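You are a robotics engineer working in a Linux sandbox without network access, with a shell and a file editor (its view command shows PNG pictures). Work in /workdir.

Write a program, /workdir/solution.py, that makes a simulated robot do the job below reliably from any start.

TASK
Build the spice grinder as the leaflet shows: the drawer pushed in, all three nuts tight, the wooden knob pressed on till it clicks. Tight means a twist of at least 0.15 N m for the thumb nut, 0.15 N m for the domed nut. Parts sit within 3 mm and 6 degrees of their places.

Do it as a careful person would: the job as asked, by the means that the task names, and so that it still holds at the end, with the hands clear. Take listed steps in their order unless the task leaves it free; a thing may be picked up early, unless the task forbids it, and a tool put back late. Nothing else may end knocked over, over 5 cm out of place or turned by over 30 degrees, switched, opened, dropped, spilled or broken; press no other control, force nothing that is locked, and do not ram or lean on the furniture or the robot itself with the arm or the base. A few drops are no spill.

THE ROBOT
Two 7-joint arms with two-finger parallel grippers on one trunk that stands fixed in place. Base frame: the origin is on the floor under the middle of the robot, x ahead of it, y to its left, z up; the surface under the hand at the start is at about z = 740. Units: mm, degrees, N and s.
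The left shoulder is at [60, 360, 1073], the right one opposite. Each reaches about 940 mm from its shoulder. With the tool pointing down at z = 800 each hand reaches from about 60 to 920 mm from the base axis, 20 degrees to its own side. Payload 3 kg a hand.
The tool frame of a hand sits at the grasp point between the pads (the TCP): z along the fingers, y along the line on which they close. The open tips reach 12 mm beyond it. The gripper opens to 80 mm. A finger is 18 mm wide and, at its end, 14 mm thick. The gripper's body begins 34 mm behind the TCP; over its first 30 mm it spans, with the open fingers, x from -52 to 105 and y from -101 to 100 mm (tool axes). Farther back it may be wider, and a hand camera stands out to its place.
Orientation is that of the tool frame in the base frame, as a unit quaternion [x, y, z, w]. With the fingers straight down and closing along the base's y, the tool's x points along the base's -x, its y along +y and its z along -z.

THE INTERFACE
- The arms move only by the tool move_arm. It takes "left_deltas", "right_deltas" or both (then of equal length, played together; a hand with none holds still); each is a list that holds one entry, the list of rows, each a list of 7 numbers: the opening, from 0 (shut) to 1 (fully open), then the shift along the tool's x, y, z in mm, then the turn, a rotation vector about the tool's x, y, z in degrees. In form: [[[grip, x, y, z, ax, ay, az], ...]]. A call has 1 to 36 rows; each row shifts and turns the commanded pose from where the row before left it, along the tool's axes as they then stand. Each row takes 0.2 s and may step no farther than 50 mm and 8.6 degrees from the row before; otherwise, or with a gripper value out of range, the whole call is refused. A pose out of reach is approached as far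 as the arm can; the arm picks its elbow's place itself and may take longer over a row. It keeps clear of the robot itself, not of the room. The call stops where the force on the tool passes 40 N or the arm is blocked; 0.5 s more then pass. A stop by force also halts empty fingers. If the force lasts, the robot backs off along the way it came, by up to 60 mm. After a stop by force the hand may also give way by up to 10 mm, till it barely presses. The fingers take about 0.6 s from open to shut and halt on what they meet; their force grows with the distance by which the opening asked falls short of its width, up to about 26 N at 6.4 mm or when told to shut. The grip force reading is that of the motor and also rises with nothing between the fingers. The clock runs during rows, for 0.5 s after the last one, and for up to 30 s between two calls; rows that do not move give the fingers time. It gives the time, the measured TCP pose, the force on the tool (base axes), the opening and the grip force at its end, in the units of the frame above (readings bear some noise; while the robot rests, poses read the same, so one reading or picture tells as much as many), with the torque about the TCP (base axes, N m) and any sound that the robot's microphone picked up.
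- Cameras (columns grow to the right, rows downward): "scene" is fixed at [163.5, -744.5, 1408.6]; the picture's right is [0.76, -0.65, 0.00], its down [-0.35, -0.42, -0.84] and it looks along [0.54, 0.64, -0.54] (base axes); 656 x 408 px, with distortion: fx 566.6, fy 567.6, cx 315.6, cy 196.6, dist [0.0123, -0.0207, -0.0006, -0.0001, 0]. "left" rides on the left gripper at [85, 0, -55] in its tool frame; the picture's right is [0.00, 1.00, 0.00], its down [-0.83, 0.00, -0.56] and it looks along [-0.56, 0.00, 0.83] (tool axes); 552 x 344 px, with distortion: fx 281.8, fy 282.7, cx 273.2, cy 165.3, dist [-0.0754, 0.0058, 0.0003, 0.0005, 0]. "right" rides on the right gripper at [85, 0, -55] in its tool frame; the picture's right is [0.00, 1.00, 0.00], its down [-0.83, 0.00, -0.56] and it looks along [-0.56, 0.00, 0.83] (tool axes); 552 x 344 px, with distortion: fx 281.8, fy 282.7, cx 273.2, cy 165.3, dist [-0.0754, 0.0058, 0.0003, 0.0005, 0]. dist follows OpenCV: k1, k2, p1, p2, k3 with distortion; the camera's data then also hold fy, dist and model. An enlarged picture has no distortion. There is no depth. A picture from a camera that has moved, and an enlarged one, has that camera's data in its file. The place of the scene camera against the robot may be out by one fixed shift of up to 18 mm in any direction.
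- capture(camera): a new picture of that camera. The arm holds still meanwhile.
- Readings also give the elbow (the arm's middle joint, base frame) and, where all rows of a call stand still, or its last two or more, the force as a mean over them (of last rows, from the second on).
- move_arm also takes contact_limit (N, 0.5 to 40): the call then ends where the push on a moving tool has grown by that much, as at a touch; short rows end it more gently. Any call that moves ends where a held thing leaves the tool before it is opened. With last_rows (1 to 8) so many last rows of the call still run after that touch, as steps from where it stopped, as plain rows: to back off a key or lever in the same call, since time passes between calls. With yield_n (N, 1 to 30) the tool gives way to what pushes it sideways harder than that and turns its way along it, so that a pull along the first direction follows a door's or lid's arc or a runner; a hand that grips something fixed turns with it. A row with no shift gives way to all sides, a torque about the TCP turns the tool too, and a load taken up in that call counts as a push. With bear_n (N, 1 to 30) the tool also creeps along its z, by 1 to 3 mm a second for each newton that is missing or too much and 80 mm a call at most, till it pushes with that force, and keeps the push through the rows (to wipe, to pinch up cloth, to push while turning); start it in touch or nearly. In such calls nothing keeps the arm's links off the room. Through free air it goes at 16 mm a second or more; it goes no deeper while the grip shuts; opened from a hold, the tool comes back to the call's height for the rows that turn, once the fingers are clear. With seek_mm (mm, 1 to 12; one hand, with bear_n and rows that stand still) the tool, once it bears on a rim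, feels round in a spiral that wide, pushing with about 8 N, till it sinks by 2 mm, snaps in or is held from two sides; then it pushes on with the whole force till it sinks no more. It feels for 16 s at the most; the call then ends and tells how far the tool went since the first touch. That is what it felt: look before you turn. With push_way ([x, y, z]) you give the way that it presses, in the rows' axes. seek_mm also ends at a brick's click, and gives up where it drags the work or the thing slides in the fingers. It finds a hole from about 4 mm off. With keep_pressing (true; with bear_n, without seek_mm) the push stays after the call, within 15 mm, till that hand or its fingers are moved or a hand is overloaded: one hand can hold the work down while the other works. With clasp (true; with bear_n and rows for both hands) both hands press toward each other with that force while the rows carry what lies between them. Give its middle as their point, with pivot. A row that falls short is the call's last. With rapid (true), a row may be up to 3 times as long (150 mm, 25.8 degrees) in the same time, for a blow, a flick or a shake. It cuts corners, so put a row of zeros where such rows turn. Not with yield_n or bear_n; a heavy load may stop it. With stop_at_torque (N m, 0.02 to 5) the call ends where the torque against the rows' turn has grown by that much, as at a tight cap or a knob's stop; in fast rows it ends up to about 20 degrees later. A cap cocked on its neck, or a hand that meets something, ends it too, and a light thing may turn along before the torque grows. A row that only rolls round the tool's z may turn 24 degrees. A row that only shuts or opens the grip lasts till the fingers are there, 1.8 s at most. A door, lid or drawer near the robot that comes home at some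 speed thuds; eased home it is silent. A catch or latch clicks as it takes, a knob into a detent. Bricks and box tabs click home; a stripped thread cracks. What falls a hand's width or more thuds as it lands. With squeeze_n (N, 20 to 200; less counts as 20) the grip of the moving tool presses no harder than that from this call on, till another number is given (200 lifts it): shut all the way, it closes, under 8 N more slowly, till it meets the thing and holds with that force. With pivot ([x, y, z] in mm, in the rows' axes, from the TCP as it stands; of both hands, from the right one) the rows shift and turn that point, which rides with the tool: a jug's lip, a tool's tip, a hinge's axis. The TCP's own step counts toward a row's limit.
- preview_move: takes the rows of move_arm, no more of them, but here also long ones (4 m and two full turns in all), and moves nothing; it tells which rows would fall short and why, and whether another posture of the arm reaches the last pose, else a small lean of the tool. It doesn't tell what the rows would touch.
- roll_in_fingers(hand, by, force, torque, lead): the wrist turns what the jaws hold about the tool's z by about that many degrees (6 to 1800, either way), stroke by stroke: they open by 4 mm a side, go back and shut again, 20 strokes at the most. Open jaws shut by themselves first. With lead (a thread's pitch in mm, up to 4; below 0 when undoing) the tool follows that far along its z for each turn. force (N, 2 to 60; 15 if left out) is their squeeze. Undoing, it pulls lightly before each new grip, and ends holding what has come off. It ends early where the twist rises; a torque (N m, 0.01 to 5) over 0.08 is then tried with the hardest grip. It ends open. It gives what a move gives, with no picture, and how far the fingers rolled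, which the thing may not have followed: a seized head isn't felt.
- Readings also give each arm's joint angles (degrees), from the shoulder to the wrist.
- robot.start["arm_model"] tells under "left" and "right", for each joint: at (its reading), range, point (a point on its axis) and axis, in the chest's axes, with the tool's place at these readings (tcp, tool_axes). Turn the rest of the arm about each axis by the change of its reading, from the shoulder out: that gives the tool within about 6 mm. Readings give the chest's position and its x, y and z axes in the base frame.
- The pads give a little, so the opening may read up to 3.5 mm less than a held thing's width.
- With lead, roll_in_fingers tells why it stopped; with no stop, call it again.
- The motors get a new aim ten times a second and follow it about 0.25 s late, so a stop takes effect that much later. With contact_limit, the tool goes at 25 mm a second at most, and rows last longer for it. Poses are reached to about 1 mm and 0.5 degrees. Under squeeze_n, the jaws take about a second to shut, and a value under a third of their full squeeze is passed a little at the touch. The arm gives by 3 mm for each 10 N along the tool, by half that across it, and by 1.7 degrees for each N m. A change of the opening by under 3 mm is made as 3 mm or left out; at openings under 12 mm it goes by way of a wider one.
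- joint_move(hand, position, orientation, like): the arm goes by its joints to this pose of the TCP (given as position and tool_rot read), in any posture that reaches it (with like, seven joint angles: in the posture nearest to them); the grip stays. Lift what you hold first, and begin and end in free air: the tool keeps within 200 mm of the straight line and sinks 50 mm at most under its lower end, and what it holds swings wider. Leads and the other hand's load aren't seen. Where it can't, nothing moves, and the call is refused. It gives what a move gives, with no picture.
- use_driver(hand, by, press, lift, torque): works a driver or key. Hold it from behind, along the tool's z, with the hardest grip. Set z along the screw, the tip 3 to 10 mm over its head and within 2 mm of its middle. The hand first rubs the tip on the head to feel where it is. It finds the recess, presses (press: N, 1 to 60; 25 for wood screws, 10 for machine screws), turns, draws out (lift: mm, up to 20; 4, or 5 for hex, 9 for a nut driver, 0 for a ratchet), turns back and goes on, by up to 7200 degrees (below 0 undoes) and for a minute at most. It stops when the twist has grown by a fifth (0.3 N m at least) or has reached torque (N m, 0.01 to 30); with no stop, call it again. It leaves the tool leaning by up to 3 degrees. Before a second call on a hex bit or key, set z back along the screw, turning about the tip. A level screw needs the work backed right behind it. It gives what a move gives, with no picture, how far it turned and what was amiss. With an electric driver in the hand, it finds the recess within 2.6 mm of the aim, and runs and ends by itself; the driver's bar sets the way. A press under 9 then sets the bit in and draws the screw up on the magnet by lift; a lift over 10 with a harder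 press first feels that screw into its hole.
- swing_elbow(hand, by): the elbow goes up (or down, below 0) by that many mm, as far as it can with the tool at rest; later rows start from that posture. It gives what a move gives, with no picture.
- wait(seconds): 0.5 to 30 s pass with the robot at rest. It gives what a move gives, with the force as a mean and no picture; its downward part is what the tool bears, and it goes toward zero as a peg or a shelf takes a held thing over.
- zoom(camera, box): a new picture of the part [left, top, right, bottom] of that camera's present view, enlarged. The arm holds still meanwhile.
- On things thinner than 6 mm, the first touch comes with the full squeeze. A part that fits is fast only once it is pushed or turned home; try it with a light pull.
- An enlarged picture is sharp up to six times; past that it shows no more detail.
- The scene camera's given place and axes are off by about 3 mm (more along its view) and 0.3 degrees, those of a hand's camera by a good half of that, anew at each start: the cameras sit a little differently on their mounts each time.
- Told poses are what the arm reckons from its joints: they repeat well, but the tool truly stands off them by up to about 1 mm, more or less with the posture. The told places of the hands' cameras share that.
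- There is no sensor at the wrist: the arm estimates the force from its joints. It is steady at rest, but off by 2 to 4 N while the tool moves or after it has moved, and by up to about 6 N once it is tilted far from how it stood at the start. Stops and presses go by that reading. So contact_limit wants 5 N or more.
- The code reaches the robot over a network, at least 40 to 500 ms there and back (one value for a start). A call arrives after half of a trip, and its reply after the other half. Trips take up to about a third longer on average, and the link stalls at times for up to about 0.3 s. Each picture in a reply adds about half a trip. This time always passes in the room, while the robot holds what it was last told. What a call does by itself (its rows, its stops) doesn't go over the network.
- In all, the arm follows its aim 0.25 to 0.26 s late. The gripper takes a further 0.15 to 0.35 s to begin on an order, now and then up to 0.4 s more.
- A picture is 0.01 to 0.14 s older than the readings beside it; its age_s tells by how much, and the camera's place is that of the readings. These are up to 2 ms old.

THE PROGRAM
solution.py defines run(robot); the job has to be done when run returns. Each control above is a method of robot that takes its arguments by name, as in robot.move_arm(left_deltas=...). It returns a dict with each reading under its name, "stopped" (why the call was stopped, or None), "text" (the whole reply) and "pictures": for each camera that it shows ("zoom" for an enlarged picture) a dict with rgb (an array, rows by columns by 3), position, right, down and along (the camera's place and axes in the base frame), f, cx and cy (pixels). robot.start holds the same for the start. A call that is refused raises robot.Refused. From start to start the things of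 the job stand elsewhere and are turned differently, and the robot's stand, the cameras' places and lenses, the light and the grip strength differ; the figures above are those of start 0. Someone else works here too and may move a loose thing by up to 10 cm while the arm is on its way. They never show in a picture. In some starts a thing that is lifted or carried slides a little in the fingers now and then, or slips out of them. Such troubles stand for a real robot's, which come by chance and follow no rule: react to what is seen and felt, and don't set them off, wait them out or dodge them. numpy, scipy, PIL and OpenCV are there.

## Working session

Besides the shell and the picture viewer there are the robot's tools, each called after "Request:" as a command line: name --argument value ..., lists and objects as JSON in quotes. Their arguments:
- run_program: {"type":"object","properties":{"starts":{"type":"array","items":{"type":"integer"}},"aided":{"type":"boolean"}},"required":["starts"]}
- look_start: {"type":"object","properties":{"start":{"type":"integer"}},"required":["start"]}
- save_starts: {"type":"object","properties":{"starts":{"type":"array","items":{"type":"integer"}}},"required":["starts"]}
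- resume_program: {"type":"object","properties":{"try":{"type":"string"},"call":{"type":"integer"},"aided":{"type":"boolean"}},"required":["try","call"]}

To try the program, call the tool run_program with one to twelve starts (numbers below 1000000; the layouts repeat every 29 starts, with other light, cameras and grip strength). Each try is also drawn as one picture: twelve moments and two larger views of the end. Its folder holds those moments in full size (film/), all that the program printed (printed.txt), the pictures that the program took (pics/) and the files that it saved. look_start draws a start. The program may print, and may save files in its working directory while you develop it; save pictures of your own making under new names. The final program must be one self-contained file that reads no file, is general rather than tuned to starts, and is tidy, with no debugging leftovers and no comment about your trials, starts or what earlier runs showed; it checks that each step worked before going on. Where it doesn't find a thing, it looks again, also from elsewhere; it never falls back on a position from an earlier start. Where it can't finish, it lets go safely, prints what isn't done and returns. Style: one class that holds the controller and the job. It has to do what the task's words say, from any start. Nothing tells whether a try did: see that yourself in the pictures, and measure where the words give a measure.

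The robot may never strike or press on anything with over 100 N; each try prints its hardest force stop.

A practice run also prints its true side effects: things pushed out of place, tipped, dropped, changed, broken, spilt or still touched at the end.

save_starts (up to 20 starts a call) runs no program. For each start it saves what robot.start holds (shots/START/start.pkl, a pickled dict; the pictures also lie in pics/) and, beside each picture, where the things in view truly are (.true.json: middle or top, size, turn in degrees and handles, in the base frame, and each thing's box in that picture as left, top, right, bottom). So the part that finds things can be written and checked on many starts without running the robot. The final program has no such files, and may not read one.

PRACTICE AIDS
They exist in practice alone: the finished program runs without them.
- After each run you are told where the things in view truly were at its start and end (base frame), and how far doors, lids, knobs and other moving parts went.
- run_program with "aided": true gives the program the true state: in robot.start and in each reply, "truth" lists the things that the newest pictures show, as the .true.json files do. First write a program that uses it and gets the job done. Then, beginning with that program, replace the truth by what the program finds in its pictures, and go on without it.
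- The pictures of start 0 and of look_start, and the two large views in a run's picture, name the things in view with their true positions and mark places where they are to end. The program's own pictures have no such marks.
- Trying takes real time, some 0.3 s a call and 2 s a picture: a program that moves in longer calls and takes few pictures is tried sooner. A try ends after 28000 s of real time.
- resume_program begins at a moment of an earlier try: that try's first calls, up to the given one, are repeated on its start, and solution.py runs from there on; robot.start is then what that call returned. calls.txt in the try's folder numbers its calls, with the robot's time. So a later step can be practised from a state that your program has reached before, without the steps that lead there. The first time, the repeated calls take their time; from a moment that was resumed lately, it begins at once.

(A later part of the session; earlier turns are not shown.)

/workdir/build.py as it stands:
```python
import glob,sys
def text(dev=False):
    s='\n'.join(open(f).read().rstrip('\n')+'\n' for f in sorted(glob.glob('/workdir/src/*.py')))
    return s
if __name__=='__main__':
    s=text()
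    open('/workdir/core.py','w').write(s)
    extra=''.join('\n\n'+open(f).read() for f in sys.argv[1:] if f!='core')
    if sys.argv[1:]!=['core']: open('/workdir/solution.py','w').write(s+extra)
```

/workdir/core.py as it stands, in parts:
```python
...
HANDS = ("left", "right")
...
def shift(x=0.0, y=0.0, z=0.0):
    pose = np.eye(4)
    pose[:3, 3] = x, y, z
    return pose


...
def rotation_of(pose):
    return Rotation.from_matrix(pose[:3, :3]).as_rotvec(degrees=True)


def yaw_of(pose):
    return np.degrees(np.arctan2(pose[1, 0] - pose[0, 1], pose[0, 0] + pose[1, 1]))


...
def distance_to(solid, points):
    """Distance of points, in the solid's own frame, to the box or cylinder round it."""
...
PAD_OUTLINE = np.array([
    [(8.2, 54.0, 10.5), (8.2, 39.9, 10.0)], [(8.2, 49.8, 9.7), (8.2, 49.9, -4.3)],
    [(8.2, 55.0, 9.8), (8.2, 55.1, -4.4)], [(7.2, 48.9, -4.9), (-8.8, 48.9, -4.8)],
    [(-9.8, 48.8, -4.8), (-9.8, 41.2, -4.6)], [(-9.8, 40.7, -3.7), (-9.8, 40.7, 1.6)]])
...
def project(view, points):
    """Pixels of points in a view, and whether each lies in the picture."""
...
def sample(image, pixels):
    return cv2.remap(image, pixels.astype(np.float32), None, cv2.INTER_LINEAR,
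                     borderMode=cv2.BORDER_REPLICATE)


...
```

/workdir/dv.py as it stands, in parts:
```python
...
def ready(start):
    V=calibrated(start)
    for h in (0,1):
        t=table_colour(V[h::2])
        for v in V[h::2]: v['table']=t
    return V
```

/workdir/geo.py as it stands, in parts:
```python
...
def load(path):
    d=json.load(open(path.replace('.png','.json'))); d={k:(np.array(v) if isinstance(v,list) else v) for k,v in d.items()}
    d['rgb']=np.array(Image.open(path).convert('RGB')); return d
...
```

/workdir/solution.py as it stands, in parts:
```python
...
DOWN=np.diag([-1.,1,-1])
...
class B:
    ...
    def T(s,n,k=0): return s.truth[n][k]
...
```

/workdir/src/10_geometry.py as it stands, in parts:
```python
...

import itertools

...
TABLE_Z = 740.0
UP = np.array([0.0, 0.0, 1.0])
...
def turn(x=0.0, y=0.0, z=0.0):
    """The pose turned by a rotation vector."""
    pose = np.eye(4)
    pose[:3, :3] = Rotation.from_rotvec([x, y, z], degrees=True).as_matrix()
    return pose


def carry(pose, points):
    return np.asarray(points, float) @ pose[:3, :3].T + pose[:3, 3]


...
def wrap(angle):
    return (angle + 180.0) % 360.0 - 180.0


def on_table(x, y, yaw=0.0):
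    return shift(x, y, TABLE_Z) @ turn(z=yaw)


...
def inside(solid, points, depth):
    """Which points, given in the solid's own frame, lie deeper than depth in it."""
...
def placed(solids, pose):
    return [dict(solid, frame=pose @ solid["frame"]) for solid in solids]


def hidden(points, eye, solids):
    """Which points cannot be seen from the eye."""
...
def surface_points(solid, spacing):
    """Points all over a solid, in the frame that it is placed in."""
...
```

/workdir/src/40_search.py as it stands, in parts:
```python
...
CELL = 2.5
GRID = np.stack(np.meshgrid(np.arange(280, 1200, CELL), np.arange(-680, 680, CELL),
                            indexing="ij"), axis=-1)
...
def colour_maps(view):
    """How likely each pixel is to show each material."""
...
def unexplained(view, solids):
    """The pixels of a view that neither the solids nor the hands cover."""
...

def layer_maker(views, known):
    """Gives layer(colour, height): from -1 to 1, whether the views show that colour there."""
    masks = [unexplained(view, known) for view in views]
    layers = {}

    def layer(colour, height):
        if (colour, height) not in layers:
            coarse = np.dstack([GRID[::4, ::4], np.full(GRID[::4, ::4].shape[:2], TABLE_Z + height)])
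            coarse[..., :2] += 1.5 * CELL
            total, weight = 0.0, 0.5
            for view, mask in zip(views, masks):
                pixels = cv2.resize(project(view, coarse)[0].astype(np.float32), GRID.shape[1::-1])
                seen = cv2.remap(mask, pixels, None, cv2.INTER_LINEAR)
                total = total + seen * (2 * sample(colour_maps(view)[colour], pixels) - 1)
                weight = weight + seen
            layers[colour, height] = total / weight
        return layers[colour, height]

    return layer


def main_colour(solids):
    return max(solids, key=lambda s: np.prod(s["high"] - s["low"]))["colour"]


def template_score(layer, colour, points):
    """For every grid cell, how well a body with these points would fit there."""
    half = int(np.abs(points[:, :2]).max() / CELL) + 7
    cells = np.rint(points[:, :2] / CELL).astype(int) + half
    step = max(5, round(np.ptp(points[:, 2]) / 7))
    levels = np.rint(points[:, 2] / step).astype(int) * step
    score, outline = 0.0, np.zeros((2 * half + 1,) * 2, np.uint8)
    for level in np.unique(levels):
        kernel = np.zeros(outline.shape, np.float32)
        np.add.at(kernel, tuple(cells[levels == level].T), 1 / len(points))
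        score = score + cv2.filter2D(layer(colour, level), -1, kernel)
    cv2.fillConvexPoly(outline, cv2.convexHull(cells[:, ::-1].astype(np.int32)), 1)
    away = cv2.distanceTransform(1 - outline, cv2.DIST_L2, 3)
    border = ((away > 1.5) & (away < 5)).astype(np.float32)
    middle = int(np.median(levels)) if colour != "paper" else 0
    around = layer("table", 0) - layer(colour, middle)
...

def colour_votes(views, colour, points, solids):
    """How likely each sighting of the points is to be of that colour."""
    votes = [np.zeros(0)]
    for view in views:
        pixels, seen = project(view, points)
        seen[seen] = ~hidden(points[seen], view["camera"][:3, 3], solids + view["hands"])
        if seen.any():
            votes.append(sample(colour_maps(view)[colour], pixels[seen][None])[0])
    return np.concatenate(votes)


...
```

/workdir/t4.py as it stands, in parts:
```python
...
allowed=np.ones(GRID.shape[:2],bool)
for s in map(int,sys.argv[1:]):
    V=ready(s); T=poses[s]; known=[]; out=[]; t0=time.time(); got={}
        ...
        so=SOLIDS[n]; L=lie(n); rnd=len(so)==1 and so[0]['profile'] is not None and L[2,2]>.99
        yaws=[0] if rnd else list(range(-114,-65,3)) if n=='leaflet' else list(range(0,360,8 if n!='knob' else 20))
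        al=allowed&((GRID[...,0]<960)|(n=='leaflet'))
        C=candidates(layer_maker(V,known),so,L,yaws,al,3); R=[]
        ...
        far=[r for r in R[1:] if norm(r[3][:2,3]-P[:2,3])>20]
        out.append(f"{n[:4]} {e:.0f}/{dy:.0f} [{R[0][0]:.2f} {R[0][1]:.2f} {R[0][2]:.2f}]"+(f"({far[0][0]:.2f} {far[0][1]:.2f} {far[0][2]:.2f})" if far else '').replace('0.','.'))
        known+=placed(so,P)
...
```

View /workdir/m1.png

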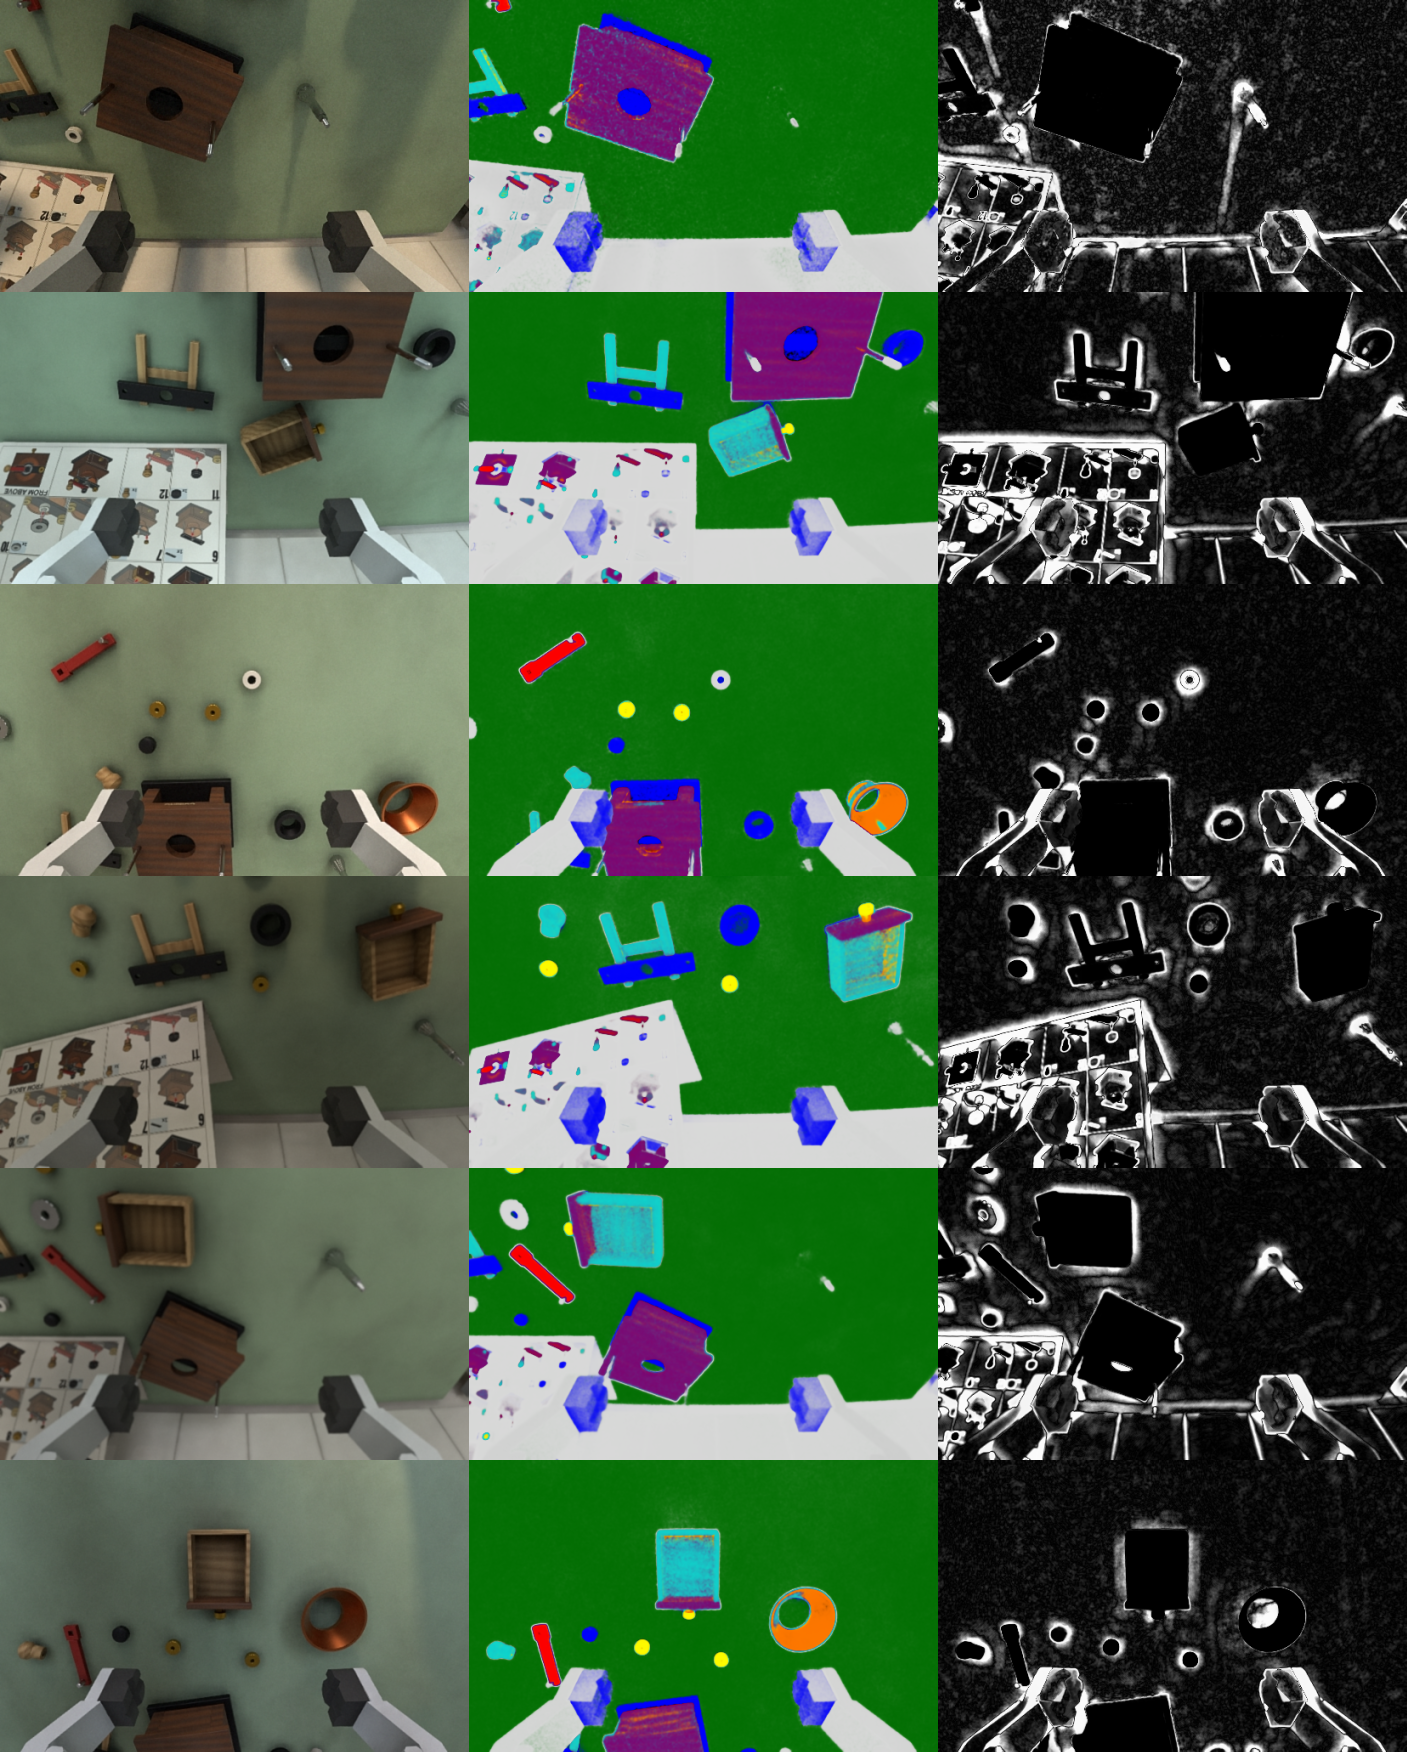

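```bash
cd /workdir; python - <<'EOF'
s=open('src/40_search.py').read()
a=s.index('def layer_maker'); b=s.index('def colour_votes')
s=s[:a]+'''def layer_maker(views, known):
    """Gives layer(colour, *heights): from -1 to 1, whether the views show that colour there."""
    masks = [unexplained(view, known) for view in views]
    coarse = cv2.resize(GRID, None, fx=0.25, fy=0.25)

    @functools.cache
    def layer(colour, *heights):
        total, weight = 0.0, 0.3
        for view, mask in zip(views, masks):
            share, seen = 0.0, 1.0
            for height in heights:
                plane = np.dstack([coarse, np.full(coarse.shape[:2], TABLE_Z + height)])
                pixels = cv2.resize(project(view, plane)[0].astype(np.float32), GRID.shape[1::-1])
                share = np.maximum(share, sample(colour_maps(view)[colour], pixels))
                seen = seen * cv2.remap(mask, pixels, None, cv2.INTER_LINEAR)
            total, weight = total + seen * (2 * share - 1), weight + seen
        return total / weight

    return layer


def wall_distance(views):
    """The x at which the table ends ahead of the robot."""
    table = cv2.blur(layer_maker(views, [])("table", 0), (5, 5)) > 0.3
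    ends = np.where(table, GRID[..., 0], 0).max(axis=0)
    return np.percentile(ends[(GRID[0, :, 1] > 50) & (GRID[0, :, 1] < 450)], 60)


def colour_probes(solids):
    """Points, in groups of one colour and height, that show of solids from above."""
    groups = {}
    for solid in solids:
        if solid["colour"] == "steel":
            along = np.linspace(solid["low"][2], solid["high"][2], 21 if len(solids) == 1 else 0)
            points = carry(solid["frame"], np.outer(along, UP))
        else:
            points = surface_points(solid, CELL) - 0.8 * UP
            points = points[inside(solid, carry(inv(solid["frame"]), points), 0.3)] + 0.8 * UP
            points = points[~hidden(points, 1e4 * UP, solids) & (points[:, 2] < 100)]
        step = max(4, round(np.ptp(points[:, 2]) / 8)) if len(points) else 1
        for point in points:
            groups.setdefault((solid["colour"], round(point[2] / step) * step), []).append(point)
    return groups


def template_score(layer, groups, outline, yaw):
    """For every grid cell, how well the probes fit there with bare table round them."""
    half = int(norm(outline[:, :2], axis=1).max() / CELL) + 7

    def cells(points):
        return np.rint(carry(turn(z=yaw), points)[:, :2] / CELL).astype(np.int32) + half

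    score, count = 0.0, sum(map(len, groups.values()))
    for (colour, height), points in groups.items():
        kernel = np.zeros((2 * half + 1,) * 2, np.float32)
        np.add.at(kernel, tuple(cells(points).T), 1 / count)
        score = score + cv2.filter2D(layer(colour, height), -1, kernel)
    outside = np.ones((2 * half + 1,) * 2, np.uint8)
    cv2.fillConvexPoly(outside, cv2.convexHull(cells(outline)[:, ::-1].copy()), 0)
    away = cv2.distanceTransform(outside, cv2.DIST_L2, 3)
    border = ((away > 0.5) & (away < 4)).astype(np.float32)
    top = max(height for _, height in groups)
    return (score + cv2.filter2D(layer("table", 0, top), -1, border / border.sum())) / 2


def candidates(layer, solids, lie, yaws, allowed, count):
    """The likeliest poses of a part that lies in a given way, each with its score."""
    groups = colour_probes(placed(solids, lie))
    outline = np.vstack([surface_points(solid, 5) for solid in placed(solids, lie)])
    outline = outline[outline[:, 2] < 100]
    scores = np.array([template_score(layer, groups, outline, yaw) for yaw in yaws])
    scores[:, ~allowed] = -1
    found = []
    for _ in range(count):
        k, i, j = np.unravel_index(np.argmax(scores), scores.shape)
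        found.append((scores[k, i, j], on_table(*GRID[i, j], yaws[k]) @ lie))
        similar = np.abs(wrap(np.array(yaws) - yaws[k])) < 35
        scores[similar, max(i - 6, 0):i + 7, max(j - 6, 0):j + 7] = -1
    return found


'''+s[b:]
open('src/40_search.py','w').write(s)
s=open('src/10_geometry.py').read()
s=s.replace('import itertools','import functools\nimport itertools')
open('src/10_geometry.py','w').write(s)
s=open('t4.py').read()
s=s.replace("al=allowed&((GRID[...,0]<960)|(n=='leaflet'))","al=GRID[...,0]<wall-(70 if n=='leaflet' else 20)")
s=s.replace("got={}","got={}; wall=wall_distance(V); out.append(f'wall {wall:.0f}')")
s=s.replace("list(range(0,360,8 if n!='knob' else 20))","list(range(0,180 if n in('case','bridge','rest') else 360,8 if n!='knob' else 20))")
s=s.replace("""out.append(f"{n[:4]} {e:.0f}/{dy:.0f} [{R[0][0]:.2f} {R[0][1]:.2f} {R[0][2]:.2f}]"+(f"({far[0][0]:.2f} {far[0][1]:.2f} {far[0][2]:.2f})" if far else '').replace('0.','.'))""","""dy=wrap(2*dy)/2 if n in('case','bridge','rest') else dy
        stats.setdefault(n,[]).append([e,abs(dy),*R[0][:3],*(far[0][:3] if far and n[0]!='f' else (0,0,0))])
        if e>2.5 or abs(dy)>2.5 or n=='leaflet': out.append(f"{n} {e:.0f}/{dy:.0f} [{R[0][0]:.2f} {R[0][1]:.2f} {R[0][2]:.2f}]")""")
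s=s.replace("for s in map","stats={}\nfor s in map")
s+="for n,e in stats.items(): e=np.array(e); print(f'{n:17}',e[:,:2].max(0),'min',e[:,2:5].min(0),'med',np.median(e[:,2:5],0),'false max',e[:,5:].max(0))\n"
open('t4.py','w').write(s)
EOF
export OMP_NUM_THREADS=1; time (python t4.py 0 1 2 3 4 5 6 7 8 9 > o1.txt & python t4.py 10 11 12 13 14 15 16 17 18 19 > o2.txt; wait); cat o1.txt o2.txt
```

```text
0 21 wall 1100 leaflet 2/0 [.72 .96 .44] crank 2/3 [.37 .60 .59]
1 22 wall 1102 leaflet 7/0 [.59 .92 .46]
2 21 wall 1100 leaflet 1/-0 [.76 .95 .45]
3 20 wall 1102 leaflet 5/-0 [.69 .97 .34]
4 21 wall 1105 leaflet 2/-0 [.72 .94 .46]
5 23 wall 1105 leaflet 5/-0 [.75 .95 .42]
6 24 wall 1100 leaflet 2/0 [.77 .96 .45]
7 23 wall 1137 leaflet 3/0 [.69 .96 .39]
8 23 wall 1152 leaflet 18/-1 [.46 .91 .43]
9 22 wall 1098 leaflet 0/0 [.70 .96 .41]
leaflet           [18.24  0.57] min [0.46 0.91 0.34] med [0.71 0.96 0.43] false max [0.52 0.94 0.44]
case              [0.28 0.19] min [0.42 0.5  0.59] med [0.51 0.59 0.63] false max [0. 0. 0.]
drawer            [0.2  0.14] min [0.42 0.54 0.45] med [0.52 0.62 0.58] false max [0.33 0.48 0.3 ]
hopper            [0.15 0.  ] min [0.5  0.46 0.54] med [0.58 0.51 0.56] false max [0.21 0.53 0.29]
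bridge            [0.57 0.07] min [0.43 0.49 0.64] med [0.55 0.59 0.68] false max [0. 0. 0.]
rest              [0.32 0.18] min [0.44 0.61 0.53] med [0.56 0.67 0.55] false max [0.29 0.52 0.28]
crank             [1.84 2.86] min [0.37 0.6  0.59] med [0.58 0.67 0.7 ] false max [0.41 0.57 0.55]
ring              [0.63 0.  ] min [0.45 0.64 0.76] med [0.5  0.72 0.78] false max [0.2  0.4  0.27]
knob              [0.67 1.72] min [0.43 0.73 0.7 ] med [0.53 0.79 0.72] false max [0.36 0.69 0.68]
collar            [0.22 0.  ] min [0.31 0.38 0.46] med [0.48 0.58 0.81] false max [0.29 0.93 0.59]
bushing           [0.09 0.  ] min [0.58 0.66 0.8 ] med [0.63 0.82 0.81] false max [0.23 0.94 0.58]
first thumb nut   [0.22 0.  ] min [0.41 0.6  0.71] med [0.51 0.64 0.76] false max [0. 0. 0.]
second thumb nut  [0.25 0.  ] min [0.42 0.55 0.69] med [0.53 0.64 0.72] false max [0.67 0.7  0.34]
domed nut         [1.27 0.  ] min [0.35 0.39 0.57] med [0.46 0.45 0.65] false max [0.63 0.05 0.36]
shaft             [0.82 0.  ] min [0.37 0.67 0.58] med [0.54 0.69 0.64] false max [0.27 0.73 0.54]
10 21 wall 1098 leaflet 5/-1 [.62 .88 .45]
11 21 wall 1150 leaflet 2/0 [.61 .95 .42]
12 20 wall 1102 leaflet 2/0 [.75 .93 .47]
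13 20 wall 1102 leaflet 3/-0 [.57 .93 .41]
14 21 wall 1100 leaflet 1/0 [.77 .96 .43]
15 23 wall 1150 leaflet 5/-0 [.64 .84 .46]
16 24 wall 1150 leaflet 1/-0 [.79 .94 .41]
17 23 wall 1152 leaflet 8/1 [.77 .93 .42]
18 23 wall 1102 leaflet 2/0 [.69 .93 .42]
19 22 wall 1098 leaflet 16/-0 [.53 .91 .41]
leaflet           [16.09  0.69] min [0.53 0.84 0.41] med [0.67 0.93 0.42] false max [0.55 0.93 0.45]
case              [0.33 0.08] min [0.44 0.48 0.55] med [0.5  0.57 0.64] false max [0.25 0.55 0.42]
drawer            [0.18 0.23] min [0.48 0.49 0.41] med [0.54 0.59 0.63] false max [0.27 0.55 0.42]
hopper            [0.09 0.  ] min [0.55 0.5  0.54] med [0.63 0.54 0.6 ] false max [0.23 0.52 0.26]
bridge            [0.17 0.06] min [0.48 0.45 0.63] med [0.61 0.61 0.68] false max [0. 0. 0.]
rest              [0.13 0.16] min [0.56 0.63 0.49] med [0.58 0.66 0.53] false max [0.37 0.55 0.31]
crank             [0.71 0.11] min [0.53 0.59 0.58] med [0.64 0.65 0.71] false max [0.32 0.57 0.52]
ring              [0.48 0.  ] min [0.44 0.63 0.74] med [0.51 0.71 0.77] false max [0. 0. 0.]
knob              [0.83 1.43] min [0.45 0.69 0.72] med [0.53 0.77 0.73] false max [0.39 0.7  0.74]
collar            [0.44 0.  ] min [0.39 0.46 0.75] med [0.47 0.58 0.81] false max [0.31 0.93 0.55]
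bushing           [0.15 0.  ] min [0.51 0.66 0.8 ] med [0.63 0.81 0.84] false max [0.29 0.77 0.72]
first thumb nut   [0.17 0.  ] min [0.46 0.64 0.71] med [0.54 0.66 0.78] false max [0. 0. 0.]
second thumb nut  [0.23 0.  ] min [0.49 0.52 0.64] med [0.55 0.62 0.75] false max [0.6  0.72 0.32]
domed nut         [0.27 0.  ] min [0.46 0.37 0.56] med [0.51 0.41 0.64] false max [0.62 0.05 0.36]
shaft             [0.24 0.  ] min [0.41 0.67 0.58] med [0.59 0.7  0.67] false max [0.22 0.5  0.53]
real	3m42.129s
user	7m13.506s
sys	0m2.781s
```

```bash
cd /workdir
cat > src/50_arm.py <<'EOF'

# ---------------------------------------------------------------- reach and paths

def arm_model(start, hand):
    """The joints of an arm, in the base frame."""
    told, chest = start["arm_model"][hand], shift(*start["chest position"])
    chest[:3, :3] = np.transpose(start["chest axes"])
    tool = shift(*told["tcp"])
    tool[:3, :3] = np.transpose(told["tool_axes"])
    return dict(at=np.array(told["at"], float), range=np.array(told["range"], float),
                point=carry(chest, told["point"]), axis=np.array(told["axis"]) @ chest[:3, :3].T,
                tool=chest @ tool)


def arm_motion(arm, joints):
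    """Tool rotations, tool positions and Jacobians for rows of joint angles."""
    rotation, offset = np.tile(np.eye(3), (len(joints), 1, 1)), np.zeros((len(joints), 3))
    points, axes = [], []
    for point, axis, change in zip(arm["point"], arm["axis"], (joints - arm["at"]).T):
        points.append(rotation @ point + offset)
        axes.append(rotation @ axis)
        rotation = rotation @ Rotation.from_rotvec(np.outer(change, axis), degrees=True).as_matrix()
        offset = points[-1] - rotation @ point
    position = rotation @ arm["tool"][:3, 3] + offset
    columns = [np.hstack([np.cross(a, position - p) / 300, a]) for a, p in zip(axes, points)]
    return rotation @ arm["tool"][:3, :3], position, np.stack(columns, axis=-1)


def solve_arm(arm, poses):
    """Joint angles for tool poses with the elbow up, and the room left to the joints' ends."""
    poses = np.array(poses)
    joints = np.tile(arm["at"], (len(poses), 1))
    low, high = arm["range"].T.copy()
    low[3], low[5] = 36.0, 4.0
    for count in range(30):
        rotation, position, jacobian = arm_motion(arm, joints)
        twist = Rotation.from_matrix(poses[:, :3, :3] @ rotation.transpose(0, 2, 1)).as_rotvec()
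        error = np.hstack([(poses[:, :3, 3] - position) / 300, twist])
        if count < 2:
            joints[:, 6] += np.degrees(np.sum(twist * jacobian[:, 3:, 6], axis=1))
            continue
        jacobian[..., 2] = 0
        normal = jacobian.transpose(0, 2, 1) @ jacobian + 0.003 * np.eye(7)
        step = np.degrees(np.linalg.solve(normal, jacobian.transpose(0, 2, 1) @ error[..., None]))
        joints += step[..., 0] / np.maximum(1, np.abs(step).max(axis=1) / 20)
        joints[:, :6] = np.clip(joints[:, :6], low[:6], high[:6])
    middle = (low[6] + high[6]) / 2
    joints[:, 6] = middle + wrap(joints[:, 6] - middle)
    room = np.minimum(joints - low, high - joints).min(axis=1)
    return joints, np.where(norm(error, axis=1) < 0.005, room, -1.0)


def heading_and_lean(pose):
    heading = yaw_of(pose @ DOWN)
    return heading, rotation_of(inv(turn(z=heading) @ DOWN) @ pose)


def between(start, end, step=45.0, long_way=False):
    """Poses from after start to end: straight on, turning about the vertical and leaning."""
    (heading, lean), (last_heading, last_lean) = heading_and_lean(start), heading_and_lean(end)
    swing = wrap(last_heading - heading)
    swing -= 360 * np.sign(swing) * long_way
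    way = end[:3, 3] - start[:3, 3]
    count = int(max(norm(way) / step, (abs(swing) + norm(last_lean - lean)) / 8)) + 1
    return [shift(*(start[:3, 3] + f * way)) @ turn(z=heading + f * swing) @ DOWN
            @ turn(*(lean + f * (last_lean - lean))) for f in np.arange(1, count + 1) / count]


def clearance(solids, poses, points):
    """The least distance between points and solids that ride with the tool through poses."""
    least = 100.0
    for pose in poses:
        near = points[np.abs(points[:, :2] - pose[:2, 3]).max(axis=1) < 290]
        for solid in placed(solids, pose) if len(near) else ():
            least = min(least, distance_to(solid, carry(inv(solid["frame"]), near)).min())
    return least


def lowest(solids, pose):
    """The height over the table of the lowest corner of blocks at a pose."""
    corners = [carry(solid["frame"], list(itertools.product(*zip(solid["low"], solid["high"]))))
               for solid in placed(solids, pose)]
    return np.min(np.array(corners)[..., 2]) - TABLE_Z
EOF
cat > t6.py <<'EOF'
from dv import *
d=pickle.load(open('shots/0/start.pkl','rb'))
for h in HANDS:
    A=arm_model(d,h); sg=1 if h=='left' else -1
    for p in ((640,0,900),(480,sg*200,760),(820,sg*300,760),(560,-sg*100,800),(700,-sg*100,920)):
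        t=time.time(); J,room=solve_arm(A,[shift(*p)@turn(z=y)@DOWN for y in range(-180,180,15)])
        print(h,p,J[12].round(0),' '.join(f'{r:.0f}' for r in room),round(time.time()-t,2))
print(json.load(open('runs/004_start1/pics/040_zoom.json')))
EOF
python t6.py
```

```text
left (640, 0, 900) [27. 34.  6. 95. -4. 51. 34.] 47 47 47 47 47 47 47 47 47 47 47 47 47 47 47 40 25 10 -5 -12 3 18 33 47 0.02
left (480, 200, 760) [ 13.  24.   6. 144. -12.  12.  30.] 8 8 8 8 8 8 8 8 8 8 8 8 8 8 8 8 8 8 -1 -16 -1 8 8 8 0.02
left (820, 300, 760) [ 1. 64.  6. 64. -7. 52.  7.] 28 28 28 28 28 28 28 28 28 28 28 28 28 28 28 28 28 28 22 7 -8 -9 6 21 0.01
left (560, -100, 800) [37. 44.  6. 95. -6. 41. 46.] 37 37 37 37 37 37 37 37 37 37 37 37 37 37 37 28 13 -2 -15 0 15 30 37 37 0.02
left (700, -100, 920) [33. 57.  6. 52. -5. 71. 38.] 16 16 16 16 16 16 16 16 16 16 16 16 16 16 16 16 16 6 -9 -8 7 16 16 16 0.02
right (640, 0, 900) [28. 34.  5. 95. -3. 51. 34.] 47 47 33 18 3 -12 -5 10 25 40 47 47 47 47 47 47 47 47 47 47 47 47 47 47 0.02
right (480, -200, 760) [ 14.  24.   5. 144. -10.  12.  28.] 8 8 8 8 -3 -14 1 8 8 8 8 8 8 8 8 8 8 8 8 8 8 8 8 8 0.01
right (820, -300, 760) [ 2. 64.  5. 64. -5. 52.  7.] 28 21 6 -9 -8 7 22 28 28 28 28 28 28 28 28 28 28 28 28 28 28 28 28 28 0.02
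right (560, 100, 800) [38. 44.  5. 95. -5. 41. 46.] 37 37 37 30 15 -0 -15 -2 13 28 37 37 37 37 37 37 37 37 37 37 37 37 37 37 0.01
right (700, 100, 920) [33. 57.  5. 52. -4. 71. 37.] 16 16 16 16 6 -9 -8 7 16 16 16 16 16 16 16 16 16 16 16 16 16 16 16 16 0.01
{'position': [334.9, -314.9, 888.1], 'right': [-0.0035, 1.0, -0.001], 'down': [0.5823, 0.0029, 0.813], 'along': [0.813, 0.0023, -0.5823], 'f': 1686.0, 'cx': 277.3, 'cy': 177.9, 'age_s': 0.074}
```

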